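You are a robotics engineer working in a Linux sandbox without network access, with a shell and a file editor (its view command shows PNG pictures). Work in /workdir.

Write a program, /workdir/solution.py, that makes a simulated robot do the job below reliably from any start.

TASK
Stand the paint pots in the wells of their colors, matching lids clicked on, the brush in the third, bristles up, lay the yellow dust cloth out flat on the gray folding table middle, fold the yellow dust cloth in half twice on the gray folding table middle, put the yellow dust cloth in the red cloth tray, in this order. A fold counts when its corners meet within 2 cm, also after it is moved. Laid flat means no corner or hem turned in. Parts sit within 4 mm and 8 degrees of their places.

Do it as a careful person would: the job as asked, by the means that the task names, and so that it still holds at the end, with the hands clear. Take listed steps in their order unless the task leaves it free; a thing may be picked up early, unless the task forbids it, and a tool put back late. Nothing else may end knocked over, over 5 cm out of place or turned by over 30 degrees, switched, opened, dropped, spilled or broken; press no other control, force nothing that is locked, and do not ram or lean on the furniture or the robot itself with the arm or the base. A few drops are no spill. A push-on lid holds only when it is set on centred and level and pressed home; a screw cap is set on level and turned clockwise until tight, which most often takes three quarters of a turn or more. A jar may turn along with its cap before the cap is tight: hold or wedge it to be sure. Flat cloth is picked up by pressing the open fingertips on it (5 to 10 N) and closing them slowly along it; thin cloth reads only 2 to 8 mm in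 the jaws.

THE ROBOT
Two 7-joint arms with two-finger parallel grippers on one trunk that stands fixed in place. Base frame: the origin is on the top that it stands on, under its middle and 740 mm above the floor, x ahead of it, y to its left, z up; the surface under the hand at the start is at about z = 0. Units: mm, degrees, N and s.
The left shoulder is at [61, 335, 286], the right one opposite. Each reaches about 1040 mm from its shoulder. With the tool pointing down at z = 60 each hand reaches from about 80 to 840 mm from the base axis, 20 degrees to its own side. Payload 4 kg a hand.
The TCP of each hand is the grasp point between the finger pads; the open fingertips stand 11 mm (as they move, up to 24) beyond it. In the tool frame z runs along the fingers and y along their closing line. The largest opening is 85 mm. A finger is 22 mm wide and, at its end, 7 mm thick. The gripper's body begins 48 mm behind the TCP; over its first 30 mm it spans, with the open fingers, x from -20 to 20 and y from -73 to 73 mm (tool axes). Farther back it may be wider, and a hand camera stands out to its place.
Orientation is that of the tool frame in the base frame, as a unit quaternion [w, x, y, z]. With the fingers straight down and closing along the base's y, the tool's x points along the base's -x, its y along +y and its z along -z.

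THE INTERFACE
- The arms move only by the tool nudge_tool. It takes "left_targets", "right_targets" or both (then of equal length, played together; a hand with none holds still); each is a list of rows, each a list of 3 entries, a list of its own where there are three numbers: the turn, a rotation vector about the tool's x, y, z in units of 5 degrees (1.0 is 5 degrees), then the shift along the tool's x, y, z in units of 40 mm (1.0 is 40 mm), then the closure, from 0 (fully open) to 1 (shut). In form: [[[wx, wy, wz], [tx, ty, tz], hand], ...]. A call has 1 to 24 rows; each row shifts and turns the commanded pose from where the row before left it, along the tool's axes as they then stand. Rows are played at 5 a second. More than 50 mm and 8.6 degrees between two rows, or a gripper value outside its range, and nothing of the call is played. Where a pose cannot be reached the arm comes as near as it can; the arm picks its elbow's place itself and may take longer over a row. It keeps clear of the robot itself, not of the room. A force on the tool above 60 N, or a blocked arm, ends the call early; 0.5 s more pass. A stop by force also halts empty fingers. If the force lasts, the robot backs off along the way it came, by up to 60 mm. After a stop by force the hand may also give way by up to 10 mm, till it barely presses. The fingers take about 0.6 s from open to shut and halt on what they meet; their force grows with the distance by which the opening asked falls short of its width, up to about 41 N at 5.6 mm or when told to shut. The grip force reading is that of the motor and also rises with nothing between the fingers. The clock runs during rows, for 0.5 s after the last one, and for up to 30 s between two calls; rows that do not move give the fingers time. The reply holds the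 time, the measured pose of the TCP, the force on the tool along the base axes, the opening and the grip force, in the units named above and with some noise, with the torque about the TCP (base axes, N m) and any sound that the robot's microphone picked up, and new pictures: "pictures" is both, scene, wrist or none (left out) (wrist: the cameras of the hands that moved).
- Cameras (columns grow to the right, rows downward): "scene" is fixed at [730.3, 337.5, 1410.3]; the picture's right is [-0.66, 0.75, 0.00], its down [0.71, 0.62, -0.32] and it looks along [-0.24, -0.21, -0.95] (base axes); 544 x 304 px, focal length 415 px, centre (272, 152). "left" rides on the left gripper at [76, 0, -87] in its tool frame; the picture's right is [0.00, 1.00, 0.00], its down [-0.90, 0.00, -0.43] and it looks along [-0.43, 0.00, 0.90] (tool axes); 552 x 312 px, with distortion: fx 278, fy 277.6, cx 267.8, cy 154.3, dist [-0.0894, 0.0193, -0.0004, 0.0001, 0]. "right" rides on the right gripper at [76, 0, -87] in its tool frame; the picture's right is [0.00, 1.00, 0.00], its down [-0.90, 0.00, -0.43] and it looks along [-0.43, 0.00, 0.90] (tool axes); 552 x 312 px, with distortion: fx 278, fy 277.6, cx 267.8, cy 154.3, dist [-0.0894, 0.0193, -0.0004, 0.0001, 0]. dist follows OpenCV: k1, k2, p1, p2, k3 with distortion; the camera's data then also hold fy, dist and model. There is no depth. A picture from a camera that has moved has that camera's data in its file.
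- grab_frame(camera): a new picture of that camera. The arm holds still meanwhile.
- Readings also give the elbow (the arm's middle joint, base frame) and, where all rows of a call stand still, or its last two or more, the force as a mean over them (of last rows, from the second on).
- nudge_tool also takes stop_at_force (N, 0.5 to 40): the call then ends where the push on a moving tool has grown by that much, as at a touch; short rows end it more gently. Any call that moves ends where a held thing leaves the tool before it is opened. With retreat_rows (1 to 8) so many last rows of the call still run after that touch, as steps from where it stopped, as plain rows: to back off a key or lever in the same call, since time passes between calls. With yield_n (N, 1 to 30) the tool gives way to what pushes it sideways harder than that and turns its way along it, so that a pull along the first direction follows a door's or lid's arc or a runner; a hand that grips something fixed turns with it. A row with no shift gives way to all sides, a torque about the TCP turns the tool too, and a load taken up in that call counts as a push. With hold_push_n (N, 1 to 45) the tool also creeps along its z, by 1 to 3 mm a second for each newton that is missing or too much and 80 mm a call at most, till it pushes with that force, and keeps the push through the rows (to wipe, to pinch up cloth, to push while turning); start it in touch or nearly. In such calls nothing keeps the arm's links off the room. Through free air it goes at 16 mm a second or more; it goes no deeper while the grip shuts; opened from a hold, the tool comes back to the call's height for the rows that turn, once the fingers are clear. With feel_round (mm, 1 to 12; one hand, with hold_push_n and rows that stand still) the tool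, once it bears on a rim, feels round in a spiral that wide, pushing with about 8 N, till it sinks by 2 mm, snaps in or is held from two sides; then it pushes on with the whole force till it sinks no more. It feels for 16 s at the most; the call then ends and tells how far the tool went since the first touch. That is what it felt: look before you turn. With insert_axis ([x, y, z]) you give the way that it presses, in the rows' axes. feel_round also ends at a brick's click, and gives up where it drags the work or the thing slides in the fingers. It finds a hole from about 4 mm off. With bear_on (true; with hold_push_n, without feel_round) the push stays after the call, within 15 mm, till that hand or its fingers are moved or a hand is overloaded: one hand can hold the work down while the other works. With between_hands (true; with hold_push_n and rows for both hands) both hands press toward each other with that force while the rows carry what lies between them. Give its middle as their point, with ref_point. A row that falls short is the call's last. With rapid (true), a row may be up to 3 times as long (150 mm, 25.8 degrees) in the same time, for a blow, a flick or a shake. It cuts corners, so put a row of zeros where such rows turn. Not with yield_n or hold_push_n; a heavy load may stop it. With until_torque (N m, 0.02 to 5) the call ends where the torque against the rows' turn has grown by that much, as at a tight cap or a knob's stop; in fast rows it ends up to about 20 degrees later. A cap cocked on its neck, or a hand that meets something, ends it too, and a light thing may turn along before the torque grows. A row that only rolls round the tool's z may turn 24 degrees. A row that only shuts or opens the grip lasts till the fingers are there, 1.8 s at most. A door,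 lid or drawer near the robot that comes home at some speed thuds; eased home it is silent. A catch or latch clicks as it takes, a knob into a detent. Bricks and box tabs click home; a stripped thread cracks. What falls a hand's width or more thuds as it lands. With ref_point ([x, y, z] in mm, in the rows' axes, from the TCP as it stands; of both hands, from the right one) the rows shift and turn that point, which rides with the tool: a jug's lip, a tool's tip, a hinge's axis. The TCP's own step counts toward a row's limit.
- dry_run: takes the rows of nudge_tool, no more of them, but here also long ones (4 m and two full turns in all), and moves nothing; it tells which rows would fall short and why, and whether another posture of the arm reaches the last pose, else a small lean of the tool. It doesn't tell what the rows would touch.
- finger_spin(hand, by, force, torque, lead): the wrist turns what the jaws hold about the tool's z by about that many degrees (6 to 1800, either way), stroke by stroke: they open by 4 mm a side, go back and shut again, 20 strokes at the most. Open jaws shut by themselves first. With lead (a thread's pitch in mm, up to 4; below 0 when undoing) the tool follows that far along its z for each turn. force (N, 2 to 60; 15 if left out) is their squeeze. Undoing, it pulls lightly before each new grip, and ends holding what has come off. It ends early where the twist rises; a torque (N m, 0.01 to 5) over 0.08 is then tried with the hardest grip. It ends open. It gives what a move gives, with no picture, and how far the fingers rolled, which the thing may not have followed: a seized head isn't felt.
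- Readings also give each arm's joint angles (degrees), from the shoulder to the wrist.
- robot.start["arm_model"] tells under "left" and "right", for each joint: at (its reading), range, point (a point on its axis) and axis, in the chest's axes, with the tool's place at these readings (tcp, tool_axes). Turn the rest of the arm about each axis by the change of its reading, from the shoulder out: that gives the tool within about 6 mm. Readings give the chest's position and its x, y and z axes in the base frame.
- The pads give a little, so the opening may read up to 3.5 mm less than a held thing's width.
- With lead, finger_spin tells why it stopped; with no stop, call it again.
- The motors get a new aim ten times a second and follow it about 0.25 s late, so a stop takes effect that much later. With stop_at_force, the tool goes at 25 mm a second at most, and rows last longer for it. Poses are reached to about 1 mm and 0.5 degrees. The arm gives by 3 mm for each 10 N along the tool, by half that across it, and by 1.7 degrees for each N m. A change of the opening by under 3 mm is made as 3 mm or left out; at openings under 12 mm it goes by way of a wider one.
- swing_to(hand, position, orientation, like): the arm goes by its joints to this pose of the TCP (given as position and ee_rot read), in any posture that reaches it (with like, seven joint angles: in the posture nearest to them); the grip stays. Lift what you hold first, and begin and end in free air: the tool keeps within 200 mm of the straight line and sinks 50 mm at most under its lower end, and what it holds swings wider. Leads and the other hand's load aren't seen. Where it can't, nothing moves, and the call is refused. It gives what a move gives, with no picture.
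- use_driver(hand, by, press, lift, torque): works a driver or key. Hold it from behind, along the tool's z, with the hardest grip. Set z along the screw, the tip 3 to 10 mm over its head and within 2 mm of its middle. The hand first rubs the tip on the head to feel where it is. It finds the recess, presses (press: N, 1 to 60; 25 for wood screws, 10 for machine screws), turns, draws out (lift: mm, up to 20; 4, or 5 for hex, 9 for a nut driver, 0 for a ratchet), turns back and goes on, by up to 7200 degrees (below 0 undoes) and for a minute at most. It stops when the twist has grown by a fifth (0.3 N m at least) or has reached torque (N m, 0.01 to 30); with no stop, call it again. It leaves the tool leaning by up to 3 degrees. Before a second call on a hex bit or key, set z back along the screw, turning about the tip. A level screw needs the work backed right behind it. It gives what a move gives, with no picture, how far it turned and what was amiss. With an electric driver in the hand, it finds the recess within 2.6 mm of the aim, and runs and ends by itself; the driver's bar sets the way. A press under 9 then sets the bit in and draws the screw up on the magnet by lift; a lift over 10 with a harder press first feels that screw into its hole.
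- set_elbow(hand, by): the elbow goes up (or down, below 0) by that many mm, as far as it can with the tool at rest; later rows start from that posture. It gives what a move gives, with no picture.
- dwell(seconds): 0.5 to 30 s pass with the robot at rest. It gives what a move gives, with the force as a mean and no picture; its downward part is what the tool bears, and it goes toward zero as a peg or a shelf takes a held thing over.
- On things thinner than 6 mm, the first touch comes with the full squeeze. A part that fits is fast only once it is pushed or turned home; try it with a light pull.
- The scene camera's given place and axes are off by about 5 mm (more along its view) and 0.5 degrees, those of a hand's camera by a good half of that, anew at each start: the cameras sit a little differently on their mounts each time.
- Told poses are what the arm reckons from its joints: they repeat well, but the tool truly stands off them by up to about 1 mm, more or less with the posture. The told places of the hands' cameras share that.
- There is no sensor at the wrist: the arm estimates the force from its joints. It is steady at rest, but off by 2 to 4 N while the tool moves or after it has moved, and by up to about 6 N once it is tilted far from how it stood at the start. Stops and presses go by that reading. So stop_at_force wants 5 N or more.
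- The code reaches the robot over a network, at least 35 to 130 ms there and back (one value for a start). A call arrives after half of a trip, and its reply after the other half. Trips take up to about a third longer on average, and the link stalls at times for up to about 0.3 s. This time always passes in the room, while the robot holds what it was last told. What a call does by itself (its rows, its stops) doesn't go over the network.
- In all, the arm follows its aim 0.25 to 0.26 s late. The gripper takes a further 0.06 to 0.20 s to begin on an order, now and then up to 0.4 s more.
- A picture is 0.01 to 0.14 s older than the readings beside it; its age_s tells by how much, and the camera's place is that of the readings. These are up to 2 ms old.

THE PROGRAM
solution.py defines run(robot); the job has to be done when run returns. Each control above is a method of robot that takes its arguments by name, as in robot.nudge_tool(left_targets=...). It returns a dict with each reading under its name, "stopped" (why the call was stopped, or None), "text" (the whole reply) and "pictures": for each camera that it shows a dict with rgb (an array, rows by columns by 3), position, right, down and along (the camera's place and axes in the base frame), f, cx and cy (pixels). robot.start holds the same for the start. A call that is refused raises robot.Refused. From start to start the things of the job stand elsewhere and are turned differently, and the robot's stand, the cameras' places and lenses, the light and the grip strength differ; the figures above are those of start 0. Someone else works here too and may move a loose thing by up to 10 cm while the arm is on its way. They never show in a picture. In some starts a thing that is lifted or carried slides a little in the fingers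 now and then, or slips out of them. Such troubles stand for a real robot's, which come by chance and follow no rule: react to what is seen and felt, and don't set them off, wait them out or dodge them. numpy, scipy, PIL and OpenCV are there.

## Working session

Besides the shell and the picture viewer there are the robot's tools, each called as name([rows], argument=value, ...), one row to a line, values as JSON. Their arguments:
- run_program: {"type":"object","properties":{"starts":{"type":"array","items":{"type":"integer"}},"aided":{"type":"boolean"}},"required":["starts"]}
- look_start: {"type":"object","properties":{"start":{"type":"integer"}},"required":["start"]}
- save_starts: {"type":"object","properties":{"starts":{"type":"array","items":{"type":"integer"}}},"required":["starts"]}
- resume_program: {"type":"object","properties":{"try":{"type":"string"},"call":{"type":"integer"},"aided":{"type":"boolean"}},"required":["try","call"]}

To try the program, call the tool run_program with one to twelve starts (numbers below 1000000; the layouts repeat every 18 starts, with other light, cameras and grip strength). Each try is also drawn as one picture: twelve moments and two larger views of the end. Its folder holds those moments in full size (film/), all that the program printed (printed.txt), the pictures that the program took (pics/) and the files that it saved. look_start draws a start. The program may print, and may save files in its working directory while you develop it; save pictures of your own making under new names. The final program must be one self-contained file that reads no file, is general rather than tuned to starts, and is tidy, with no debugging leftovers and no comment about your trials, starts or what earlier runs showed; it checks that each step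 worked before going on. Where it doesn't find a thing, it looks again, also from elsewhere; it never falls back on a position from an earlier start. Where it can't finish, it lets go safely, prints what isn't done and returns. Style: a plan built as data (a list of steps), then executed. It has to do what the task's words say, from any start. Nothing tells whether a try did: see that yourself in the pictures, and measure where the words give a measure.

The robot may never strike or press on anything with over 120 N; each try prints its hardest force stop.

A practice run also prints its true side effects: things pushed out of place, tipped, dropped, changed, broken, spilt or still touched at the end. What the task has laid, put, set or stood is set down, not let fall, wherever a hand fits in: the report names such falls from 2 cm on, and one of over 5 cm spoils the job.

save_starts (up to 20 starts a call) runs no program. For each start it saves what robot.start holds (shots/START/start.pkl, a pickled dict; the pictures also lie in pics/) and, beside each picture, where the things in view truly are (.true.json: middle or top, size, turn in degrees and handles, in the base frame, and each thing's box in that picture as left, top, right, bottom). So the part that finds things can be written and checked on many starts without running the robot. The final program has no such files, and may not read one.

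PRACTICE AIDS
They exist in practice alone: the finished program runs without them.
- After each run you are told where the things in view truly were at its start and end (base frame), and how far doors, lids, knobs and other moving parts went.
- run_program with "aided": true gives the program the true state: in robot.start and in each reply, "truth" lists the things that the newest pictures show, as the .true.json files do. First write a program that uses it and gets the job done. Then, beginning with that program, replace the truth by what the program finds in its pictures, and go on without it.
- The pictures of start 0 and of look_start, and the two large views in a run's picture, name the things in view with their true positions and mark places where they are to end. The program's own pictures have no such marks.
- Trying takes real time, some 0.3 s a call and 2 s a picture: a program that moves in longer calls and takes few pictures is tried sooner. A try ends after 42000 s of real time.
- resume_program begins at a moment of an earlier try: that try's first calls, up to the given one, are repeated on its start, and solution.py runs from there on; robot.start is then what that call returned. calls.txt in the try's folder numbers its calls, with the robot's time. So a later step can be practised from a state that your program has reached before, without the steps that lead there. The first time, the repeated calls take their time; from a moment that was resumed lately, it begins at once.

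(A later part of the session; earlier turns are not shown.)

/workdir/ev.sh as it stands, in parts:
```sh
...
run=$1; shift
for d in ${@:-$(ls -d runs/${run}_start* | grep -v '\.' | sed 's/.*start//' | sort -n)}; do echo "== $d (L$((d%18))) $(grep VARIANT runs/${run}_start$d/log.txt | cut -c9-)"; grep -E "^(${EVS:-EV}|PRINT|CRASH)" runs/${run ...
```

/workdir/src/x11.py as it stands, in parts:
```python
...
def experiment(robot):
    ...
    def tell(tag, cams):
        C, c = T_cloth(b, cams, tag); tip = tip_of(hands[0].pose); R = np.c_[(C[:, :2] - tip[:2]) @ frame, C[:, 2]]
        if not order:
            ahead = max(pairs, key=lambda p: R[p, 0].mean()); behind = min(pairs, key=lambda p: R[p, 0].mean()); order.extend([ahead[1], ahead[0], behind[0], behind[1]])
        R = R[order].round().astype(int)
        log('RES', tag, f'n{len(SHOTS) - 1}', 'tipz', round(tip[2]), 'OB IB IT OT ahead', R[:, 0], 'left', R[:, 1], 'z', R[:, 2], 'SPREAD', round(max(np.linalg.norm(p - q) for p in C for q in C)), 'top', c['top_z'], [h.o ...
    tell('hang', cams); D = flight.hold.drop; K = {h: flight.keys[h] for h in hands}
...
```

```bash
cd /workdir && cat src/c_sight.py src/d_things.py
```

```text
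# ---------------------------------------------------------------- pictures
# A colour is three logarithms, taken against the table's own gray: brightness, red over green, blue over green.

PALETTE = {name: (np.array(mean), np.array(spread)) for name, (mean, spread) in {
    "table": ((-0.05, 0.0, 0.0), (0.4, 0.04, 0.04)),
    "white": ((0.2, 0.02, -0.02), (0.4, 0.06, 0.06)),
    "green": ((-0.35, -0.26, -0.22), (0.5, 0.09, 0.1)),
    "cream": ((0.25, 0.08, -0.15), (0.4, 0.05, 0.06)),
    "wood": ((-0.68, 0.31, -0.21), (0.35, 0.1, 0.09)),
    "handle": ((-0.15, 0.26, -0.48), (0.4, 0.09, 0.15)),
    "bristles": ((-0.85, 0.18, -0.18), (0.4, 0.07, 0.08)),
    "red": ((-0.6, 0.98, -0.25), (0.6, 0.28, 0.2)),
    "yellow": ((-0.4, 0.24, -1.3), (1.0, 0.12, 0.38))}.items()}


def likeness(colours, name):
    mean, spread = PALETTE[name]
    return np.exp(-0.25 * ((((colours - mean) / spread) ** 2).sum(-1)) ** 1.5 / 2)


def sample(image, pixels):
    """The picture's values at these columns and rows."""
    count = pixels.size // 2
    table = np.resize(np.float32(pixels), (count // 256 + 1, 256, 2))
    values = cv2.remap(image, table, None, cv2.INTER_LINEAR, borderMode=cv2.BORDER_CONSTANT)
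    return values.reshape((-1,) + image.shape[2:])[:count].reshape(pixels.shape[:-1] + image.shape[2:])


class View:
    """A picture of a hand's camera. The mount is how the camera is truly turned (degrees) and shifted."""

    def __init__(self, picture, opening, mount, gray):
        self.told_place = np.array(picture["position"], float)
        self.told_axes = Rotation.from_matrix(np.array([picture[axis] for axis in ("right", "down", "along")]).T).as_matrix()
        self.focal = np.array([picture["f"], picture.get("fy", picture["f"])])
        self.centre = np.array([picture["cx"], picture["cy"]])
        self.dist = np.array(picture.get("dist", np.zeros(5)), float)
        self.rgb = cv2.GaussianBlur(picture["rgb"].astype(np.float32), (0, 0), 0.7)
        self.mount(mount)
        self.balance(gray)
        self.clear = self.past_fingers(opening)

    def mount(self, mount):
        self.axes = self.told_axes @ Rotation.from_rotvec(mount[:3], degrees=True).as_matrix()
        self.place = self.told_place + self.told_axes @ mount[3:]

    def balance(self, gray):
        self.light = self.rgb / np.float32(gray)
        logs = np.log(self.light + 0.02)
        self.colours = np.dstack([logs[..., 1], logs[..., 0] - logs[..., 1], logs[..., 2] - logs[..., 1]])

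    def past_fingers(self, opening):
        """1 where neither the picture's border nor the camera's own hand is in the way."""
        clear = np.zeros(self.rgb.shape[:2], np.uint8)
        clear[2:-2, 2:-2] = 1
        tip, half = tip_reach(opening), opening / 2
        c, s = heading(CAMERA_TILT)
        boxes = (((14, half - 2.5, half + 11, tip + 3), (14, half - 2.5, half + 11, tip - 40)),
                 ((15, half + 4, half + 17, tip - 9), (17, half + 2, half + 22, tip - 42)),
                 ((19, half + 1, half + 23, tip - 42), (23, 0, half / 2 + 50, -70)))
        for side, box in itertools.product((-1, 1), boxes):
            points = np.array([(sign * x, side * y, z) for x, *ys, z in box for y in ys for sign in (-1, 1)])
            local = (points - CAMERA_PLACE) @ np.array([[0, 1, 0], [-c, 0, -s], [-s, 0, c]]).T
            cv2.fillConvexPoly(clear, cv2.convexHull(self.lens(local, 3.0).round().astype(np.int32)), 0)
        return clear.astype(np.float32)

    def lens(self, local, widest=1.7):
        k1, k2, p1, p2, k3 = self.dist
        flat = local[..., :2] / np.maximum(local[..., 2:], 1.0)
        x, y = flat[..., 0], flat[..., 1]
        r2 = np.minimum(x * x + y * y, widest)
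        gain = 1 + r2 * (k1 + r2 * (k2 + r2 * k3))
        bent = np.stack([x * gain + 2 * p1 * x * y + p2 * (r2 + 2 * x * x),
                         y * gain + 2 * p2 * x * y + p1 * (r2 + 2 * y * y)], -1)
        return np.clip(bent * self.focal + self.centre, -3000, 3000)

    def pixels(self, points):
        return self.lens((points - self.place) @ self.axes)

    def at(self, points):
        """The colours at these places, and whether they are in sight."""
        pixels = self.pixels(points)
        return sample(self.colours, pixels), sample(self.clear, pixels) > 0.99

    def plan(self, z, centre, reach, step):
        """The picture laid onto a level plane: the grid's places, their colours, and whether they are in sight."""
        line = np.arange(-reach, reach + step / 2, step)
        grid = np.stack(np.meshgrid(centre[0] + line, centre[1] + line, [z], indexing="ij"), -1)[:, :, 0]
        return grid[..., :2], *self.at(grid)

    def edges(self, points, inward, names, reach):
        """Looks for edges across an outline. Gives each point's pixel, the way across, and the edge strengths along it.

        An edge counts as far as the colour that is named lies on its inward side."""
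        pixels = self.pixels(points)
        normals = self.pixels(points + inward[:, 0]) - pixels
        tangents = self.pixels(points + inward[:, 1]) - pixels
        tangents /= np.maximum(np.linalg.norm(tangents, axis=1, keepdims=True), 1e-9)
        square = tangents[:, ::-1] * [-1, 1]
        normals = square * np.sign((square * normals).sum(1, keepdims=True))
        line = pixels[:, None] + normals[:, None] * np.arange(-reach - 1, reach + 3.1, 0.5)[:, None]
        light = sum(sample(self.light, line + tangents[:, None] * aside) for aside in (-1.5, 0, 1.5)) / 3
        step = light[:, 4:-4] - light[:, :-8]
        shade = step.mean(-1, keepdims=True)
        strength = np.sqrt(shade[..., 0] ** 2 + 4 * ((step - shade) ** 2).sum(-1))
        inside, clear = sample(self.colours, line[:, 7:-1]), sample(self.clear, line)
        for name in set(names) - {None}:
            named = np.array([other == name for other in names])
            strength[named] *= ndimage.maximum_filter1d(likeness(inside[named], name), 7, axis=1) ** 0.5
            if name == "white":
                strength[named] *= shade[named, :, 0] > 0
        return pixels, normals, strength * (clear[:, :-8] * clear[:, 8:] > 0.99)


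class Outline:
    """Points on a thing's edges, each with a step inward and a step along the edge, and the colour inside."""

    def __init__(self):
        self.points, self.steps, self.names = np.zeros((0, 3)), np.zeros((0, 2, 3)), []

    def add(self, points, inward, along, name):
        points = np.reshape(points, (-1, 3))
        steps = np.stack([np.broadcast_to(step, points.shape) for step in (inward, along)], 1)
        self.points, self.steps = np.vstack([self.points, points]), np.vstack([self.steps, steps])
        self.names += [name] * len(points)
        return self

    def arc(self, centre, radius, name, side, degrees=(0, 360), count=40):
        """The named colour lies outside (side is 1), inside (-1), above (2) or below (-2)."""
        angles = np.radians(degrees[0] + (np.arange(count) + 0.5) / count * (degrees[1] - degrees[0]))
        out = np.c_[np.cos(angles), np.sin(angles), 0 * angles]
        return self.add(centre + out * radius, out * side if abs(side) == 1 else (0, 0, side / 2),
                        np.cross((0, 0, 1), out), name)

    def line(self, a, b, inward, name, count):
        return self.add(np.linspace(a, b, count + 2)[1:-1], inward, unit(np.subtract(b, a)), name)

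    def placed(self, place):
        """The points and steps for a place: x, y, z, and a turn as a rotation vector in degrees."""
        turn = Rotation.from_rotvec(place[3:], degrees=True).as_matrix().T
        return self.points @ turn + place[:3], self.steps @ turn


def find_edges(view, outline, place, reach):
    """The nearest good edge for each point of the outline: its pixel, the way across it, and its weight."""
    pixels, normals, strength = view.edges(*outline.placed(place), outline.names, reach)
    offsets = np.linspace(-reach, reach, strength.shape[1])
    best = np.argmax(np.minimum(strength, 0.3 + strength / 8) * np.exp(-(offsets / reach) ** 2), 1)
    rows, inner = np.arange(len(best)), np.clip(best, 2, len(offsets) - 3)
    inner = np.clip(inner + np.argmax([strength[rows, inner + k] for k in (-1, 0, 1)], 0) - 1, 1, len(offsets) - 2)
    before, peak, after = (strength[rows, inner + k] for k in (-1, 0, 1))
    shift = np.clip((after - before) / np.maximum(2 * (2 * peak - before - after), 1e-6), -1, 1)
    weight = np.clip((peak - 0.04) / 0.1, 0, 1) * (peak >= np.maximum(before, after))
    return pixels + normals * (offsets[inner] + shift / 2)[:, None], normals, weight


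def fit_outline(view, outline, place, moves, reaches=(6, 3, 2)):
    """Moves an outline onto the picture's edges. Each row of moves is a likely change of its place.

    Gives the new place and the share of the points in sight that found an edge."""
    amounts = np.zeros(len(moves))
    for reach in reaches:
        found, normals, weight = find_edges(view, outline, place + amounts @ moves, reach)

        def misses(trial):
            return ((view.pixels(outline.placed(place + trial @ moves)[0]) - found) * normals).sum(1)

        for _ in range(3):
            miss = misses(amounts)
            slopes = np.array([(misses(amounts + step) - miss) / 0.01 for step in np.eye(len(moves)) * 0.01])
            pull = slopes * weight / (1 + (miss / (reach / 4)) ** 2)
            amounts = amounts - np.linalg.solve(pull @ slopes.T + np.eye(len(moves)), pull @ miss + amounts)
    best = place + amounts @ moves
    seen = view.at(outline.placed(best)[0])[1]
    return best, float((weight * (abs(misses(amounts)) < 1.0)).sum() / max(seen.sum(), len(seen) / 3))


def search_outline(view, outline, places, reach=1.5):
    """These places, with those first at which the outline meets the most edges."""
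    return sorted(places, key=lambda place: -np.minimum(
        view.edges(*outline.placed(place), outline.names, reach)[2].max(1), 0.25).sum())


# ---------------------------------------------------------------- finding the things that keep their shape

SLIDES = np.array([[3.0, 0, 0, 0, 0, 0], [0, 3.0, 0, 0, 0, 0]])
SLIDES_AND_TURN = np.vstack([SLIDES, [0, 0, 0, 0, 0, 3.0]])


def level(xy, z=0.0, yaw=0.0):
    return np.array([xy[0], xy[1], z, 0, 0, yaw], float)


def rectangle(centre, course, length, width):
    return np.asarray(centre) + spun(np.array([[1, 1], [1, -1], [-1, -1], [-1, 1]]) * [length / 2, width / 2], course)


def blobs(mask, least):
    """The connected parts of a mask that have at least so many cells, the largest first."""
    count, labels, stats, _ = cv2.connectedComponentsWithStats(mask.astype(np.uint8))
    return [labels == i for i in sorted(range(1, count), key=lambda i: -stats[i, 4]) if stats[i, 4] >= least]


def disc(radius):
    return cv2.getStructuringElement(cv2.MORPH_ELLIPSE, (2 * radius + 1,) * 2)


def opened(mask, radius):
    return cv2.morphologyEx(mask.astype(np.uint8), cv2.MORPH_OPEN, disc(radius)) > 0


def closed(mask, radius):
    return cv2.morphologyEx(mask.astype(np.uint8), cv2.MORPH_CLOSE, disc(radius)) > 0


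def box_round(points):
    """The least rectangle round these points: its centre, the heading of its long side, its length and width."""
    centre, (a, b), angle = cv2.minAreaRect(np.float32(points))
    return np.array(centre), angle + 90 * (a < b), max(a, b), min(a, b)


class Box:
    """A thing with a rectangular outline that lies on the table; its yaw is the heading of its long side."""
    COLOUR, LENGTH, WIDTH, TOP = None, 0.0, 0.0, 0.0

    def __init__(self):
        self.xy, self.yaw = None, 0.0

    @property
    def place(self):
        return level(self.xy, 0, self.yaw)

    def outline(self, view, place):
        outline, corners = Outline(), rectangle((0, 0), 0, self.LENGTH, self.WIDTH)
        camera = spun(view.place[:2] - place[:2], -place[5])
        for a, b in zip(corners, np.roll(corners, -1, 0)):
            out = unit(across(b - a))
            z = 0.0 if (camera - a) @ out > 0 else self.TOP
            outline.line(np.r_[a, z], np.r_[b, z], np.r_[-out, 0], self.COLOUR, int(apart(a, b) / 7))
        return outline

    def guesses(self, view, near, reach):
        """Places at which something of its colour and size lies."""
        grid, colours, seen = view.plan(self.TOP, near, reach, 3.0)
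        coloured = opened((likeness(colours, self.COLOUR) > 0.4) & seen, 1)
        for blob in blobs(closed(coloured, 3), self.LENGTH * self.WIDTH / 60)[:3]:
            centre, course, length, width = box_round(grid[blob])
            for turn, (long, wide) in itertools.product((0, 180), ((length, width), (width, length))):
                if 0.55 < long / self.LENGTH < 1.3 and 0.65 < wide / self.WIDTH < 1 + 45 / self.WIDTH:
                    yaw = course + turn + 90 * (long < wide)
                    for u, v in itertools.product((0, -0.5, 0.5), repeat=2):
                        yield level(centre + spun((u * (long - self.LENGTH), v * (wide - self.WIDTH)), yaw), 0, yaw)

    def find(self, view, near=None, reach=260):
        """Follows it from where it was, else seeks it by its colour; tells whether it was seen."""
        def fit(place):
            return fit_outline(view, self.outline(view, place), place, SLIDES_AND_TURN, (8, 4, 2))

        place, share = fit(self.place) if self.xy is not None else (None, 0.0)
        if share < 0.55:
            guesses = list(self.guesses(view, self.xy if near is None else near, reach))
            if self.xy is not None:
                guesses += [level(self.xy + shift, 0, self.yaw) for shift in np.mgrid[-32:33:8, -32:33:8].reshape(2, -1).T]
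            if guesses:
                guesses = search_outline(view, self.outline(view, guesses[0]), guesses, 4)
                place, share = max((place, share), *map(fit, guesses[:3]), key=lambda found: found[1])
        if share > 0.35:
            self.xy, self.yaw = place[:2], wrap(place[5])
        return share > 0.35


class Tray(Box):
    name = "tray"
    COLOUR, LENGTH, WIDTH, TOP = "red", 225.0, 195.0, 30.0
    INSIDE, FLOOR = np.array([214.0, 184.0]), 4.0

    @property
    def blocks(self):
        corners = rectangle(self.xy, self.yaw, self.LENGTH - 5, self.WIDTH - 5)
        return [block(a, b, 3, self.TOP) for a, b in zip(corners, np.roll(corners, 1, 0))]


class Holder(Box):
    """The block with the three wells; its yaw is the heading from the brush's well to the others."""
    name = "pot holder"
    COLOUR, LENGTH, WIDTH, TOP = "wood", 186.0, 80.0, 22.0
    FLOOR = 5.0
    WELLS = {"handle": ((-65.0, -8.0), 12.0), "green": ((-5.0, -8.0), 23.0), "cream": ((61.0, -8.0), 23.0)}

    def well(self, colour):
        return self.xy + spun(self.WELLS[colour][0], self.yaw)

    @property
    def blocks(self):
        return [block(self.xy + spun((-73, v), self.yaw), self.xy + spun((73, v), self.yaw), 24, self.TOP)
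                for v in (-20, 20)]

    def outline(self, view, place):
        outline = super().outline(view, place)
        for colour, (middle, radius) in self.WELLS.items():
            outline.arc(np.r_[middle, self.TOP], radius, "wood", 1, count=30)
            label = rectangle((middle[0], 28), 0, 50, 18)
            for a, b in zip(label, np.roll(label, -1, 0)) if colour != "handle" else ():
                outline.line(np.r_[a, self.TOP], np.r_[b, self.TOP], np.r_[unit(across(b - a)), 0], "wood",
                             int(apart(a, b) / 6))
        return outline

    def calibrate(self, views):
        """How the camera truly sits on the hand, from pictures of the holder from several sides; and the miss in mm."""
        records = []
        for view in views:
            if self.find(view):
                outline = self.outline(view, self.place)
                place, _ = fit_outline(view, outline, self.place, np.diag([3.0, 3, 4, 1, 1, 1]), (4, 2))
                records.append((view, outline, *find_edges(view, outline, place, 2)))
        spreads = np.r_[[0.3] * 3, [2.5] * 3, [50.0] * 3, 0.5, [0.4, 0.4, 0.4, 0.05, 0.05, 0.05] * len(records)]

        def misses(trial):
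            values, parts = trial * spreads, []
            for i, (view, outline, found, normals, weight) in enumerate(records):
                view.mount(values[:6])
                place = self.place + level(values[6:8], values[9], values[8]) + values[10 + 6 * i:16 + 6 * i]
                miss = ((view.pixels(outline.placed(place)[0]) - found) * normals).sum(1)
                parts.append(np.arcsinh(miss / 0.3) * weight * 0.4)
            return np.concatenate([trial, *parts])

        best = optimize.least_squares(misses, np.zeros(len(spreads)), max_nfev=12).x * spreads
        return best[:6], float(abs(best[10:]).max()) if len(records) > 2 else math.inf


class Part:
    """A round thing that stands on its end. Its place is that of the middle of its underside."""
    WIDTH, HEIGHT, GRIP, SQUEEZE = 0.0, 0.0, 0.0, 4.5       # the fingertips take it GRIP above its underside
    RINGS, WALLS, PATCHES, LEAST_MATCH = (), (), (), 0.6

    def __init__(self, name, colour):
        self.name, self.colour = name, colour
        self.xy, self.foot = None, 0.0

    @property
    def place(self):
        return level(self.xy, self.foot)

    @property
    def blocks(self):
        return [block(self.xy, self.xy, self.WIDTH / 2, self.foot + self.HEIGHT)]

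    def outline(self, view, place, hidden=0.0):
        """Its edges above some height. A ring shows on its near side, on its far side, or all round."""
        camera = Rotation.from_rotvec(place[3:], degrees=True).inv().apply(view.place - place[:3])
        facing, outline = bearing(camera), Outline()
        half = math.degrees(math.acos(min(1.0, self.WIDTH / 2 / np.linalg.norm(camera[:2]))))
        spans = {"near": (-0.8 * half, 0.8 * half), "far": (half, 360 - half), "all": (0, 360)}
        for z, radius, shows, name, side in self.RINGS:
            count = int(np.ptp(spans[shows]) * math.sqrt(radius) / 34)
            if z >= hidden and count:
                outline.arc((0, 0, z), radius, name or self.colour, side, np.add(spans[shows], facing), count)
        for (low, high, name), side in itertools.product(self.WALLS, (-half, half)):
            out = np.r_[heading(facing + side), 0]
            if half > 40 and low[0] >= hidden:
                outline.line(out * low[1] + (0, 0, low[0]), out * high[1] + (0, 0, high[0]), -out, name or self.colour,
                             int((high[0] - low[0]) / 5))
        return outline

    def fit(self, view, place, moves=SLIDES, hidden=0.0, search=(3, 3)):
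        """Its place near this one and the share of its edges that show; sought up to so many likely changes away."""
        def refine(start):
            start, _ = fit_outline(view, self.outline(view, start, hidden), start, moves, (5,))
            return fit_outline(view, self.outline(view, start, hidden), start, moves, (3, 2))

        found = refine(place)
        if found[1] < 0.8:
            steps = itertools.product(*[np.arange(-reach, reach + 0.1, 0.6) for reach in search])
            starts = [place + np.array(step) @ moves[:2] for step in steps]
            starts = search_outline(view, self.outline(view, place, hidden), starts, 2)
            found = max(found, *map(refine, starts[:3]), key=lambda result: result[1])
        return found

    def match(self, view, places, foot=0.0):
        """How well its colours show, were it to stand at each of these places; and the share of it that is in sight."""
        toward = view.place[:2] - places
        distance = np.linalg.norm(toward, axis=1, keepdims=True) + 1e-6
        toward, slant = (toward / distance)[:, None], distance[:, 0] / (view.place[2] - foot)
        score, weights, sight = 0.0, 1e-6, []
        for z, radius, degrees, name, weight, upright in self.PATCHES:
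            angles = np.radians(np.linspace(*degrees, 7))[:, None]
            xy = places[:, None] + radius * (toward * np.cos(angles) + toward[..., ::-1] * [-1, 1] * np.sin(angles))
            colours, seen = view.at(np.dstack([xy, np.full(xy.shape[:2], foot + z)]))
            share = weight * (np.clip(slant * 3, 0, 1) if upright else 1)
            score = score + share * (likeness(colours, name or self.colour) * seen).sum(1) / np.maximum(seen.sum(1), 1)
            weights = weights + np.maximum(share, 0)
            sight.append(seen.mean(1))
        return score / weights, np.mean(sight, 0)


class Pot(Part):
    WIDTH, HEIGHT, GRIP = 44.0, 50.0, 24.0
    RINGS = ((50, 21.7, "far", "white", -1), (50, 19.8, "all", "white", 1), (38, 22.2, "near", None, -2),
             (12.3, 22.2, "near", None, 2), (1, 22.0, "near", "white", 2))
    WALLS = (((13, 22.2), (37, 22.2), None),)
    PATCHES = ((50, 5, (-150, 150), None, 0.5, False), (50, 14, (-80, 80), None, 1, False),
               (25, 22, (-50, 50), None, 1.5, True), (46, 21.5, (-60, 60), "white", 1, False),
               (46, 21.5, (-60, 60), None, -1, False), (50, 21, (80, 280), "white", 0.5, False),
               (50, 27, (95, 265), None, -1, False), (0, 28, (-85, 85), None, -1, False))


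class Lid(Part):
    WIDTH, HEIGHT, GRIP, SQUEEZE = 51.0, 13.0, 2.5, 7.0
    DEPTH, LEAST_MATCH = 8.0, 0.72
    RINGS = ((13, 25.3, "far", None, -1), (0, 25.3, "near", None, 2))
    PATCHES = ((13, 8, (-150, 150), None, 1, False), (13, 16, (-154, 154), None, 1, False),
               (13, 22, (-77, 77), None, 1, False), (13, 22, (103, 257), None, 1, False),
               (13, 30, (95, 265), None, -1, False), (0, 31, (-85, 85), None, -1, False))


class Brush(Part):
    WIDTH, HEIGHT, GRIP, SQUEEZE = 20.0, 92.0, 40.0, 5.0
    RINGS = ((0, 10.4, "near", "handle", 2), (53, 9.7, "near", "handle", -2), (70.5, 9.0, "near", "bristles", 2),
             (92, 10.3, "far", "bristles", -1))
    WALLS = (((4, 10.8), (30, 10.8), "handle"), ((30, 10.8), (52, 9.7), "handle"), ((71, 8.8), (91, 10.3), "bristles"))
    PATCHES = ((92, 3, (-150, 150), "bristles", 1, False), (92, 7, (-150, 150), "bristles", 1, False),
               (14, 10, (-40, 40), "handle", 1, True), (38, 10, (-40, 40), "handle", 1, True),
               (92, 16, (80, 280), "bristles", -1, False), (0, 17, (-100, 100), "bristles", -0.5, False),
               (0, 17, (-100, 100), "handle", -0.5, False))


def sightings(part, views, grid, foot):
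    """The places on a grid at which a part shows best in these pictures, each with its score."""
    total, count = np.zeros(len(grid)), np.zeros(len(grid))
    z, _, _, name, *_ = part.PATCHES[0]
    likely = np.zeros(len(grid), bool)
    for view, offset in itertools.product(views, ((0, 0), (12, 0), (-12, 0))):
        colours, seen = view.at(np.c_[grid + offset, np.full(len(grid), foot + z)])
        likely |= (likeness(colours, name or part.colour) > 0.3) & seen
    for view in views if likely.any() else ():
        score, sight = part.match(view, grid[likely], foot)
        total[likely] += score * (sight > 0.75)
        count[likely] += sight > 0.75
    scores, found = total / np.maximum(count, 1), []
    while scores.max() > 0.15 and len(found) < 3:
        best = np.argmax(scores)
        found.append((float(scores[best]), grid[best]))
        scores[np.linalg.norm(grid - grid[best], axis=1) < 45] = 0
    return found


def table_edge(views, axis, stretch):
    """Where the table ends toward the base's x (axis 0) or y (1), seen along this stretch of the other axis."""
    depth, side = np.arange(380.0, 900, 2), np.linspace(*stretch, 60)
    points = np.zeros((len(side), len(depth), 3))
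    points[..., axis], points[..., 1 - axis] = depth, side[:, None]
    steps, counts = 0.0, 0.0
    for view in views:
        colours, seen = view.at(points)
        gray = likeness(ndimage.uniform_filter1d(colours, 5, axis=0), "table")
        inner, outer = (ndimage.uniform_filter1d(gray, 9, axis=1, origin=origin) for origin in (4, -4))
        sharp = np.minimum(np.linalg.norm(np.roll(colours, 1, 1) - np.roll(colours, -1, 1), axis=2), 0.4)
        seen = ndimage.minimum_filter1d(seen, 19, axis=1)
        steps, counts = steps + ((inner - outer + 2 * sharp) * seen).sum(0), counts + seen.sum(0)
    scores = steps / (counts + 8)
    return depth[np.argmax(scores)] if scores.max() > 0.6 else None
```

```bash
cd /workdir && sed -n 1,150p src/e_parts.py; cat lib.py t_top.py; cat fake.py | head -70; cat t_fake.py
```

```text
# ---------------------------------------------------------------- looking about

SURVEY = (((430, 330), 450, 0), ((640, 300), 450, 0), ((540, 20), 430, -20))
FURTHER = (((560, 440), 340, 30), ((700, 160), 340, -10), ((340, 400), 340, 20), ((400, 130), 340, -20),
           ((700, 420), 340, 10), ((480, -120), 380, -40), ((260, 60), 400, -20))
HALF_TABLE = np.array([540.0, 450.0])


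class Scene:
    """What the left hand's camera has shown of the table and the things on it."""

    def __init__(self, body):
        self.body, self.hand = body, body.left
        self.mount, self.gray = np.zeros(6), None
        self.holder, self.tray = Holder(), Tray()
        self.parts = {part.name: part for part in (
            Pot("cream pot", "cream"), Pot("green pot", "green"), Lid("cream lid", "cream"), Lid("green lid", "green"),
            Brush("brush", "handle"))}
        self.seated, self.heap, self.middle = [], [], None
        body.things = self.blocks

    def blocks(self, without=()):
        things = [thing for thing in (self.holder, self.tray, *self.parts.values()) if thing not in without]
        return [piece for thing in things if thing.xy is not None for piece in thing.blocks] + self.heap

    def shoot(self):
        picture = self.body.robot.grab_frame(camera="left")["pictures"]["left"]
        view = View(picture, self.hand.opening, self.mount, np.ones(3) if self.gray is None else self.gray)
        if self.gray is None:
            colours = view.plan(0, view.place, 150, 5)[1].reshape(-1, 3)
            shade, red, blue = np.median(colours, 0)
            self.gray = np.exp(shade + np.array([red, 0, blue]))
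            view.balance(self.gray)
        return view

    def look(self, xy, height, yaw=None, tilt=CAMERA_TILT, ahead=0.0):
        """A picture from above with this place so far ahead of its middle, taken in an easy pose near the one asked for."""
        hand = self.hand
        yaw = hand.outward(xy) / 2 if yaw is None else yaw
        options = np.array(list(itertools.product((0, -25, 25, -50, 50, -80, 80), (0, -8, 8, -16, 16, -24), (0, -40))))
        poses = np.array([view_pose(xy[:2] - heading(yaw + turn) * ahead, height + lower, yaw + turn, tilt + more)
                          for turn, more, lower in options])
        costs = self.body.rate({hand: poses[:, None]}) + ((options / [50, 12, 40]) ** 2).sum(1)
        self.body.travel({hand: poses[np.argmin(costs)]})
        self.body.play(Path(hand).wait(1))
        return self.shoot()

    def follow_holder(self, view):
        seen = self.holder.find(view)
        for part in self.seated if seen else ():
            part.xy = self.holder.well(part.colour)
        return seen

    def assign(self, parts, views, near, reach, foot=0.0):
        """Seeks these parts round a place, no two of them on one spot; gives those that were found."""
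        grid = np.mgrid[-reach:reach:4.0, -reach:reach:4.0].reshape(2, -1).T + near[:2]
        taken = [piece for thing in (self.holder, *self.parts.values()) if thing not in parts and thing.xy is not None
                 and not (foot and thing is self.holder) for piece in thing.blocks]
        grid = grid[plan_gap(grid, np.array(taken)).min(1) > 6] if taken else grid
        options = [[(score, xy) for score, xy in sightings(part, views, grid, foot) if score > part.LEAST_MATCH]
                   + [(0.0, None)] for part in parts]

        def worth(choice):
            places = [xy for _, xy in choice if xy is not None]
            return sum(score for score, _ in choice) - any(apart(a, b) < 32 for a, b in itertools.combinations(places, 2))

        found = []
        for part, (_, xy) in zip(parts, max(itertools.product(*options), key=worth)):
            if xy is not None:
                part.xy, part.foot = xy, foot
                found.append(part)
        return found

    def mark_heap(self, views):
        """Notes where the crumpled cloth lies, to keep clear of it."""
        cells = np.zeros((0, 2))
        for view in views:
            grid, colours, seen = view.plan(10, (320, 80), 360, 6)
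            cells = np.vstack([cells, grid[opened((likeness(colours, "yellow") > 0.4) & seen, 1)]])
        spots, counts = np.unique(np.round(cells / 45) * 45, axis=0, return_counts=True)
        self.heap = [block(xy, xy, 20, 35) for xy in spots[counts > 30]]

    def survey(self):
        """Finds the table's edges and all that stands on it, and learns how the camera sits."""
        body, parts = self.body, list(self.parts.values())
        body.travel({self.hand: view_pose(*SURVEY[0]), body.right: body.rest_pose(body.right)})
        views, calibrated = [], False
        for count, spot in enumerate(SURVEY + FURTHER, 1):
            views.append(self.look(*spot))
            for box in (self.holder, self.tray):
                if box.xy is None or apart(box.xy, views[-1].place) < 200:
                    box.find(views[-1], views[-1].place, 400)
            if count < len(SURVEY) or self.holder.xy is None:
                continue
            if not calibrated:
                calibrated = self.calibrate()
                for view in views:
                    view.mount(self.mount)
            edges = table_edge(views, 0, (100, 480)), table_edge(views, 1, (280, 680))
            if len(self.assign(parts, views, np.array([520, 200]), 420)) == len(parts) and None not in edges \
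                    and self.tray.xy is not None:
                break
        if self.holder.xy is None or None in edges:
            raise Trouble("the pot holder or the table's edges were not found")
        self.middle = np.array(edges) - HALF_TABLE
        body.table = table_top(edges[1])
        self.mark_heap(views)

    def calibrate(self):
        """Learns how the camera sits from pictures of the holder from four sides."""
        views = []
        for yaw, height, tilt in ((-100, 250, 20), (-10, 240, 25), (80, 250, 20), (10, 250, 5)):
            views.append(self.look(self.holder.xy, height, yaw, tilt))
            self.holder.find(views[-1])
        mount, miss = self.holder.calibrate(views)
        if miss < 1.5:
            self.mount = mount
            views[-1].mount(mount)
            self.holder.find(views[-1])
        return miss < 1.5

    def seek(self, part):
        """Looks for a loose part: where it was last known, and then all over the table."""
        views, was = [], part.xy
        for spot in (((was, 330),) if was is not None else ()) + SURVEY + FURTHER:
            views.append(self.look(*spot))
            if apart(views[-1].place, self.holder.xy) < 160:
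                self.follow_holder(views[-1])
            loose = [other for other in self.parts.values() if other not in self.seated
                     and (other is part or other.xy is not None and apart(other.xy, views[-1].place) < 200)]
            for foot in (0.0, self.holder.TOP):
                near, reach = (self.holder.xy, 100) if foot else (views[-1].place, 400)
                if part in self.assign([part] if foot else loose, views[-1:], near, reach, foot):
                    return
        raise Trouble(f"the {part.name} was not found")


# ---------------------------------------------------------------- handling pots, lids and the brush

class PartHandler:
    """The left hand's work with things that stand."""

    def __init__(self, scene):
        self.scene, self.body, self.hand = scene, scene.body, scene.hand
        self.grasp = None                                   # the held part's foot and axis, in the tool's axes

    @staticmethod
    def held_at(part, xy, foot, yaw, lean, room=0.0):
import glob,pickle,numpy as np,cv2
from mont import mont
exec(''.join(open(f).read() for f in sorted(glob.glob('/workdir/src/[a-z]_*.py'))))
np.set_printoptions(precision=2,suppress=True,linewidth=200)
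STARTS=(12,28,48,46,84,64,120,138,156,174,192,210)
def shots(run,s): return pickle.load(open(f'/workdir/runs/{run}_start{s}/shots.pkl','rb'))
def gray_of(S):
    sh=S[0]; v=View(sh['pic'],85,np.zeros(6),np.ones(3)); g,_,ok=v.plan(0,(500,340),140,5); return np.median(sample(v.rgb,v.pixels(np.dstack([g,0*g[...,0]])))[ok],0)
def view_of(sh,gray,mount=np.zeros(6)): return View(sh['pic'],sh['opening'][sh['camera']],mount,gray)
def canvas(v,k=2,gain=110): return cv2.resize(np.clip(v.light[...,::-1]*gain,0,255).astype('u1'),None,fx=k,fy=k,interpolation=cv2.INTER_CUBIC)
def dots(im,px,col=(255,0,0),k=2,r=1):
    for p in np.reshape(px,(-1,2)): cv2.circle(im,tuple(np.round(((p+.5)*k-.5)*16).astype(int).tolist()),r*16,col,-1,cv2.LINE_AA,4)
def all_parts(): return [Pot('green paint pot','green'),Pot('cream paint pot','cream'),Lid('green pot lid','green'),Lid('cream pot lid','cream'),Brush('stubby touch-up brush','handle')]
def layout(n):
    import json; T={}
    for f in glob.glob(f'/workdir/shots/{n%18}/**/*.true.json',recursive=True):
        d=json.load(open(f)); d=d if isinstance(d,list) else d.get('things',d)
        for t in d: T[t['name']]=t
    return T
def sheet_img(sh,label='',half=230,res=1.15,C=None,extra=None):
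    c=sh.centre; g=np.arange(-half,half,res); X,Y=np.meshgrid(c[0]-g,c[1]-g,indexing='ij'); v=sh.view
    im=np.clip(sample(v.light,v.pixels(np.dstack([X,Y,0*X+2])))[...,::-1]*140,0,255).astype('u1').copy()
    to=lambda p:(int(round((c[1]-p[1]+half)/res)),int(round((c[0]-p[0]+half)/res)))
    for p in sh.outline[::5]: cv2.circle(im,to(p),0,(0,0,255),-1)
    for k,p in enumerate(C if C is not None else []): cv2.circle(im,to(p),2,(255,0,0),-1); cv2.putText(im,str(k),to(np.array(p[:2])+(-12,0)),0,.4,(255,255,255))
    cv2.putText(im,label,(3,12),0,.45,(255,255,0),1)
    return im,to
def load(run,s):
    out=[]
    with open(f'/workdir/runs/{run}_start{s}/shots.pk','rb') as f:
        while True:
            try: out.append(pickle.load(f))
            except EOFError: break
    for sh in out:
        if sh['gray'] is None and len(out)>1: sh['gray']=out[1]['gray']
    return out
def seen(sh): return View(sh['pic'],sh['opening'][sh['camera']],sh['mount'],sh['gray'])
def starts_of(run): return sorted(int(d.split('start')[1]) for d in glob.glob(f'/workdir/runs/{run}_start*') if d.split('start')[1].isdigit())
"""t_top.py RUN half res cols start:n,n ... -> top views with outline, quad and true corners"""
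import sys
from lib import *
run=sys.argv[1]; half=int(sys.argv[2]); res=float(sys.argv[3]); cols=int(sys.argv[4]); ims=[]
for a in sys.argv[5:]:
    s,_,ns=a.partition(':'); r=run
    if '/' in s: r,s=s.split('/')
    S=load(r,int(s))
    for n in map(int,ns.split(',')):
        sh=S[n]; c=sh['truth']['yellow dust cloth']; v=seen(sh); t=Sheet(v,np.array(c['centre'][:2])); t.view=v
        im,to=sheet_img(t,f'{s}:{n} {c["lies_open"]} top {c["top_z"]:.0f}',half,res,c['own_corners']); ims.append(im)
mont(ims,'v/a.png',cols)
"""A kinematic stand-in for the robot, to check plans offline."""
import pickle,numpy as np
from scipy.spatial.transform import Rotation
class Fake:
    class Refused(Exception): pass
    def __init__(s,n,M,truth=None):
        import glob,json
        s.start=pickle.load(open(f'/workdir/shots/{n%18}/start.pkl','rb')); s.M=M
        T={}
        for f in glob.glob(f'/workdir/shots/{n%18}/**/*.true.json',recursive=True):
            d=json.load(open(f)); d=d if isinstance(d,list) else d.get('things',d)
            for t in d: T[t['name']]=t
        s.T=T; s.start['truth']=list(T.values()); s.r=dict(s.start); s.r['text']=''; s.r['stopped']=None; s.r['clock']=0.
        s.h={k:M['Hand'](k,s.start) for k in('left','right')}
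        s.st={k:[h.pose[:3].copy(),M['axes_of'](h.pose),h.joints.copy(),85.] for k,h in s.h.items()}
    def out(s):
        for k,(p,R,q,w) in s.st.items():
            t,A,_,_=s.h[k].model.forward(q[None]); x,y,z,ww=Rotation.from_matrix(A[0]).as_quat()
            s.r.update({k+'_position':t[0],k+'_ee_rot':[ww,x,y,z],k+'_joint angles':np.degrees(q),k+'_gripper_width':max(w,3.)})
        return dict(s.r)
    def nudge_tool(s,left_targets=None,right_targets=None,**o):
        for k,rows in(('left',left_targets),('right',right_targets)):
            if rows is None: continue
            assert 1<=len(rows)<=24
            p,R,q,w=s.st[k]
            for a,t,c in rows:
                assert np.linalg.norm(a)*5<=8.6 and np.linalg.norm(t)*40<=50,(a,t)
                p=p+R@np.array(t)*40; R=R@Rotation.from_rotvec(np.array(a)*5,degrees=True).as_matrix(); w=85*(1-c)
                q=s.h[k].model.follow(q[None],s.M['pose_of'](p,R,0,w)[None],12)[0][0]
            s.st[k]=[p,R,q,w]
        s.r['clock']+=len(left_targets or right_targets)*.2+.6
        return s.out()
    def _up(s,k):
        p,R,q,w=s.st[k]; s.h[k].read(s.out()); s.st[k][2]=s.h[k].model.upright(s.h[k].pose[None])[0]
    def set_elbow(s,hand,by): s._up(hand); s.r['clock']+=2; return s.out()
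    def swing_to(s,hand,position,orientation,like):
        w,x,y,z=orientation; s.st[hand][:3]=np.array(position),Rotation.from_quat([x,y,z,w]).as_matrix(),np.radians(like); s.r['clock']+=6; return s.out()
    def grab_frame(s,camera): return dict(pictures=s.start['pictures'],truth=list(s.T.values()),text='')
import sys,os,time,pickle
os.environ['OMP_NUM_THREADS']='1'
import lib,numpy as np,cv2
from fake import Fake
src=open('solution.py').read()
HV={}
for n,d,c in pickle.load(open('data.pk','rb')):
    s=int(n.split('/')[1].split(':')[0])
    if s%18 not in HV and abs(np.array(lib.layout(s)['yellow dust cloth']['own_corners'])-np.array(c['own_corners'])).max()<12:
        v=lib.View.__new__(lib.View); v.__dict__=d; HV[s%18]=v
for n in map(int,sys.argv[1:]):
    M={}; exec(src,M); globals().update({k:v for k,v in M.items() if k in 'Body Scene ClothWork ClothHandler rectangle spun Trouble table_top Sheet Corner bearing unit tip_of Stretch'.split()})
    r=Fake(n,M); b=Body(r); sc=Scene(b); T=r.T; hc=np.array(T['pot holder']['centre'][:2]); sc.middle=hc-(400,34); b.table=table_top(sc.middle[1]+450)
    sc.holder.xy=hc; sc.tray.xy=np.array(T['red cloth tray']['centre'][:2]); sc.tray.yaw=T['red cloth tray']['yaw']; sc.tray.find=lambda *a:True
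    for p in sc.parts.values(): p.xy=sc.holder.well(p.colour); p.foot=47 if 'lid' in p.name else 5
    st=dict(poly=None); hv=HV.get(n%18); C=np.array(T['yellow dust cloth']['own_corners'])[:,:2]
    if hv is None: st['poly']=C
    class V:
        def plan(s,z,centre,reach,step):
            if st['poly'] is None: return hv.plan(z,centre,reach,step)
            line=np.arange(-reach,reach+.5); g=np.stack(np.meshgrid(centre[0]+line,centre[1]+line,indexing='ij'),-1); m=np.zeros(g.shape[:2],'u1')
            cv2.fillPoly(m,[np.round(st['poly']-g[0,0])[:,::-1].astype('i4')],1)
            return g,(m[...,None]*np.array([0,.24,-1.3])).astype('f4'),np.ones(m.shape,bool)
    sc.shoot=V
    W=ClothWork(sc); H=W.handler; glide,drag,pinch,plan,tf=H.glide,H.drag,H.pinch,H.plan,W.tray_flight; out=[]
    def _plan(hold,held=False):
        t=time.time(); p=plan(hold,held); k='str' if isinstance(hold,Stretch) else 'fold' if hold.body is None else f'{len(hold.grips)}c'
        at=''.join(f'{np.argmin(d)}@{d.min():.0f} ' for g in hold.grips for d in [np.linalg.norm(C-g.xy,axis=1)]) if st['poly'] is None and not held else ''
        out.append(f"{k}{'H' if held else ''}:{at}"+(f"{p.cost:.0f} at {p.shape.mean(0).round().astype(int)} c{p.course:.0f} out{H.outside(p.shape):.2f}" if p else 'none')+f' {time.time()-t:.0f}s'); return p
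    def _glide(p):
        glide(p); Q=p.shape; h=p.hold
        if h.body is None: st['poly']=rectangle(Q.mean(0),p.course,h.length+4,h.width)
        elif len(h.grips)==2: w=270 if h.width<300 else 330; st['poly']=rectangle(Q.mean(0),p.course,600-w,w)
        else: st['poly']=np.array([(Q[0]+Q[1])/2,Q[0]*.4+Q[3]*.6,(Q[2]+Q[3])/2,Q[1]*.6+Q[2]*.4])
    def _pinch(fl,force):
        pinch(fl,force); return np.array([4.,4.])
    def _drag(c,g): drag(c,g); st['poly']=g; out.append('drag')
    def _tf():
        k,o=tf(); st['poly']=rectangle(sc.tray.xy,sc.tray.yaw,163,135); out.append(f'tray:{b.rate({b.left:k[None]})[0]:.0f}'); return k,o
    H.plan,H.glide,H.pinch,H.drag,W.tray_flight=_plan,_glide,_pinch,_drag,_tf
    nt=r.nudge_tool
    def _nt(left_targets=None,right_targets=None,**o):
        if o.get('stop_at_force')==6 and left_targets and right_targets:
            for a,c in zip(left_targets,right_targets):
                rep=nt([a],[c]); r.r['clock']-=.6
                tips=[tip_of(M['pose_of'](r.st[k][0],r.st[k][1],0,0)) for k in('left','right')]
                if np.linalg.norm(tips[0]-tips[1])>246: rep['stopped']='force'; break
            return rep
        return nt(left_targets,right_targets,**o)
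    r.nudge_tool=_nt
    sw=r.swing_to
    def _sw(**k): out.append('SWING'); return sw(**k)
    r.swing_to=_sw; pat=H.pat
    def _pat(*a):
        t=r.r['clock']; pat(*a)
        if t==r.r['clock']: out.append('NOPAT')
    H.pat=_pat
    try:
        for f in (W.lay_flat,W.fold_once,W.fold_again,W.stow): f()
    except M['Trouble'] as t: out.append(f'TROUBLE {t}')
    print(n,'' if hv else '(true)',sc.middle.astype(int),round(r.r['clock']),'s |',' | '.join(out),flush=True)
```

```bash
cd /workdir && for s in 48 82 24 46 12 64; do echo "== $s"; grep -E "^RES (fold1|ironed|grip2|hang|land|released|quarter|grip1)" runs/019_start$s/log.txt | sed 's/^RES //; s/OB IB IT OT //' | cut -c1-170; done
```

```text
== 48
grip1 [2.4 2.8]
fold1 n17 open 0.53 top 11 z [1, 1, 2, 3] 03:6 12:5 01:273 23:276 course 45.0 low-top (ahead,left) [([0, 3], [6.0, -1.0]), ([1, 2], [-1.0, -4.0])]
== 82
grip1 [2.7 2.4]
fold1 n12 open 0.51 top 15 z [2, 2, 1, 1] 03:4 12:4 01:270 23:277 course -15.0 low-top (ahead,left) [([3, 0], [2.0, 3.0]), ([2, 1], [2.0, -4.0])]
ironed n14 open 0.52 top 8 z [2, 3, 1, 1] 03:5 12:3 01:269 23:276 flaws [3.5 1.6 7.5 0.9] 4.004703120350084
grip2 85 [6.9, 6.9] course 60.0 top layer [0, 1]
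hang n16 tipz 110 ahead [ 12   8  -2 -11] left [15 13 13  8] z [9 3 3 7] SPREAD 24 top 143.0 [6.9, 6.9]
land now n19 tipz 18 ahead [ -91 -102 -103 -101] left [17 14 15 10] z [2 1 3 5] SPREAD 12 top 45.0 [6.3, 6.3]
land arc n21 tipz 18 ahead [ -83  -96 -101 -103] left [15 12 13  6] z [1 1 2 5] SPREAD 21 top 45.0 [6.0, 6.0]
land early n23 tipz 18 ahead [ -94 -103 -106 -103] left [17 15 13  9] z [2 2 2 7] SPREAD 12 top 45.0 [5.7, 5.7]
land comb n25 tipz 18 ahead [ -93 -103 -106 -103] left [17 15 14 10] z [2 1 2 8] SPREAD 14 top 45.0 [5.7, 5.7]
released n26 tipz 86 ahead [-132 -142 -145 -141] left [16 14 13  9] z [2 1 2 8] SPREAD 14 top 17.0 [36.3, 36.3]
quarter n28 open 0.27 top 17 z [2, 8, 2, 1] 03:10 12:8 01:14 23:3 [ 4.1  6.9  4.6 10.6] 5.068898082452445
== 24
grip1 [2.9 2.9]
fold1 n12 open 0.52 top 17 z [1, 2, 5, 3] 03:10 12:10 01:275 23:280 course 165.0 low-top (ahead,left) [([0, 3], [10.0, -3.0]), ([1, 2], [6.0, -8.0])]
grip2 64 [3.5, 4.3] course -75.0 top layer [3, 2]
hang n14 tipz 121 ahead [  2   7 -30 -27] left [ 25  12 -15  16] z [12  2  1 19] SPREAD 53 top 138.0 [3.2, 4.1]
land now n17 tipz 17 ahead [-104 -122 -158 -104] left [ 25  11 -10  21] z [1 1 2 3] SPREAD 64 top 32.0 [3.2, 4.1]
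land comb n19 tipz 17 ahead [-103 -146 -177 -103] left [ 25 -10 -42  21] z [1 1 1 3] SPREAD 100 top 33.0 [3.2, 4.1]
land fast n21 tipz 16 ahead [-102 -150 -180  -97] left [ 24 -22 -55  31] z [1 1 1 1] SPREAD 120 top 32.0 [3.2, 4.1]
land arc n23 tipz 19 ahead [ -73 -128 -161 -101] left [ 26 -25 -57  22] z [1 1 1 1] SPREAD 121 top 36.0 [3.2, 4.1]
released n24 tipz 120 ahead [-113 -169 -202 -139] left [ 26 -26 -58  24] z [1 1 1 1] SPREAD 122 top 38.0 [36.0, 36.0]
quarter n26 open 0.32 top 38 z [1, 1, 1, 1] 03:104 12:75 01:47 23:25 [-22.2  38.5  56.8  43.6] 52.67605866123294
== 46
grip1 [2.9 2.9]
fold1 n12 open 0.51 top 13 z [2, 2, 1, 1] 03:4 12:4 01:271 23:277 course -15.0 low-top (ahead,left) [([3, 0], [2.0, 3.0]), ([2, 1], [2.0, -4.0])]
ironed n13 open 0.52 top 6 z [2, 3, 1, 1] 03:4 12:5 01:270 23:278 flaws [4.3 1.7 6.  0.5] 5.588452615456828
grip2 54 [6.7, 6.0] course -75.0 top layer [0, 1]
hang n15 tipz 125 ahead [ 10  -6 -15 -17] left [ -9 -10  -9 -15] z [7 1 1 9] SPREAD 28 top 144.0 [6.7, 6.0]
land now n18 tipz 17 ahead [-109 -124 -126 -119] left [ -8  -9  -9 -14] z [1 2 4 4] SPREAD 17 top 32.0 [6.5, 3.1]
land comb n20 tipz 18 ahead [-108 -123 -127 -120] left [ -9 -10  -7 -12] z [1 2 3 5] SPREAD 18 top 32.0 [6.0, 3.1]
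land fast n22 tipz 18 ahead [-105 -124 -127 -119] left [-10 -11  -8 -14] z [1 1 1 5] SPREAD 22 top 32.0 [5.5, 3.1]
land arc n24 tipz 18 ahead [ -96 -118 -120 -119] left [-10 -12 -10 -14] z [1 1 1 2] SPREAD 25 top 32.0 [4.1, 3.1]
released n25 tipz 119 ahead [-137 -159 -162 -158] left [-10 -12  -9 -13] z [1 1 1 3] SPREAD 25 top 20.0 [36.5, 35.5]
quarter n27 open 0.27 top 20 z [3, 1, 1, 1] 03:6 12:22 01:21 23:4 [1.5 5.5 5.9 5.6] 2.3756632928801222
== 12
grip1 [2.4 2.7]
fold1 n17 open 0.51 top 7 z [2, 3, 2, 1] 03:3 12:6 01:273 23:279 course -90.0 low-top (ahead,left) [([3, 0], [2.0, 2.0]), ([2, 1], [4.0, -4.0])]
grip2 85 [4.9, 6.8] course 15.0 top layer [0, 1]
hang n19 tipz 111 ahead [  9   5 -11 -29] left [12 12 13  4] z [11  4  5 12] SPREAD 39 top 142.0 [4.3, 6.8]
land now n22 tipz 18 ahead [ -86 -100 -103 -103] left [18 15 17 11] z [1 3 6 7] SPREAD 20 top 43.0 [4.3, 6.5]
land early n24 tipz 19 ahead [ -87  -96 -103  -97] left [18 18 17 18] z [1 3 7 7] SPREAD 17 top 44.0 [4.3, 6.5]
land comb n26 tipz 18 ahead [ -86  -97 -104 -101] left [17 17 14 12] z [1 3 6 7] SPREAD 19 top 44.0 [4.3, 5.9]
land fast n28 tipz 19 ahead [ -87  -97 -105 -102] left [17 18 15 11] z [1 3 6 8] SPREAD 19 top 44.0 [4.1, 5.9]
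released n29 tipz 119 ahead [-130 -141 -153 -146] left [17 18 11 12] z [ 1  3  8 11] SPREAD 25 top 25.0 [35.9, 35.9]
quarter n31 open 0.26 top 25 z [1, 11, 8, 3] 03:11 12:8 01:19 23:14 [  3.5 -10.6   2.6  15.5] 7.475850803169911
== 64
grip1 [2.9 2. ]
fold1 n13 open 0.53 top 23 z [1, 3, 1, 1] 03:26 12:21 01:273 23:279 course -15.0 low-top (ahead,left) [([0, 3], [21.0, 15.0]), ([2, 1], [4.0, -21.0])]
grip2 85 [6.4, 5.2] course 60.0 top layer [3, 1]
hang n15 tipz 109 ahead [  1   9 -15 -19] left [13 -5 13 13] z [ 1  1  1 25] SPREAD 41 top 141.0 [6.4, 5.2]
land now n18 tipz 18 ahead [-104 -102 -104  -83] left [12  1 17 17] z [2 1 4 6] SPREAD 25 top 45.0 [6.4, 3.6]
land fast n20 tipz 18 ahead [-104 -105 -107  -83] left [10 -8 15 16] z [1 1 2 5] SPREAD 33 top 45.0 [6.0, 3.6]
land arc n22 tipz 18 ahead [ -99  -98 -102  -84] left [10 -8 12 15] z [1 1 2 5] SPREAD 28 top 46.0 [4.8, 3.6]
land early n24 tipz 19 ahead [-103 -101 -106  -81] left [13  4 15 18] z [3 1 4 6] SPREAD 26 top 47.0 [4.4, 3.6]
released n25 tipz 122 ahead [-146 -144 -149 -124] left [13  4 15 18] z [3 1 4 6] SPREAD 25 top 25.0 [36.4, 36.4]
quarter n27 open 0.28 top 25 z [1, 6, 4, 3] 03:10 12:25 01:25 23:4 [9.3 8.6 2.1 9.6] 8.709580404732254
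```

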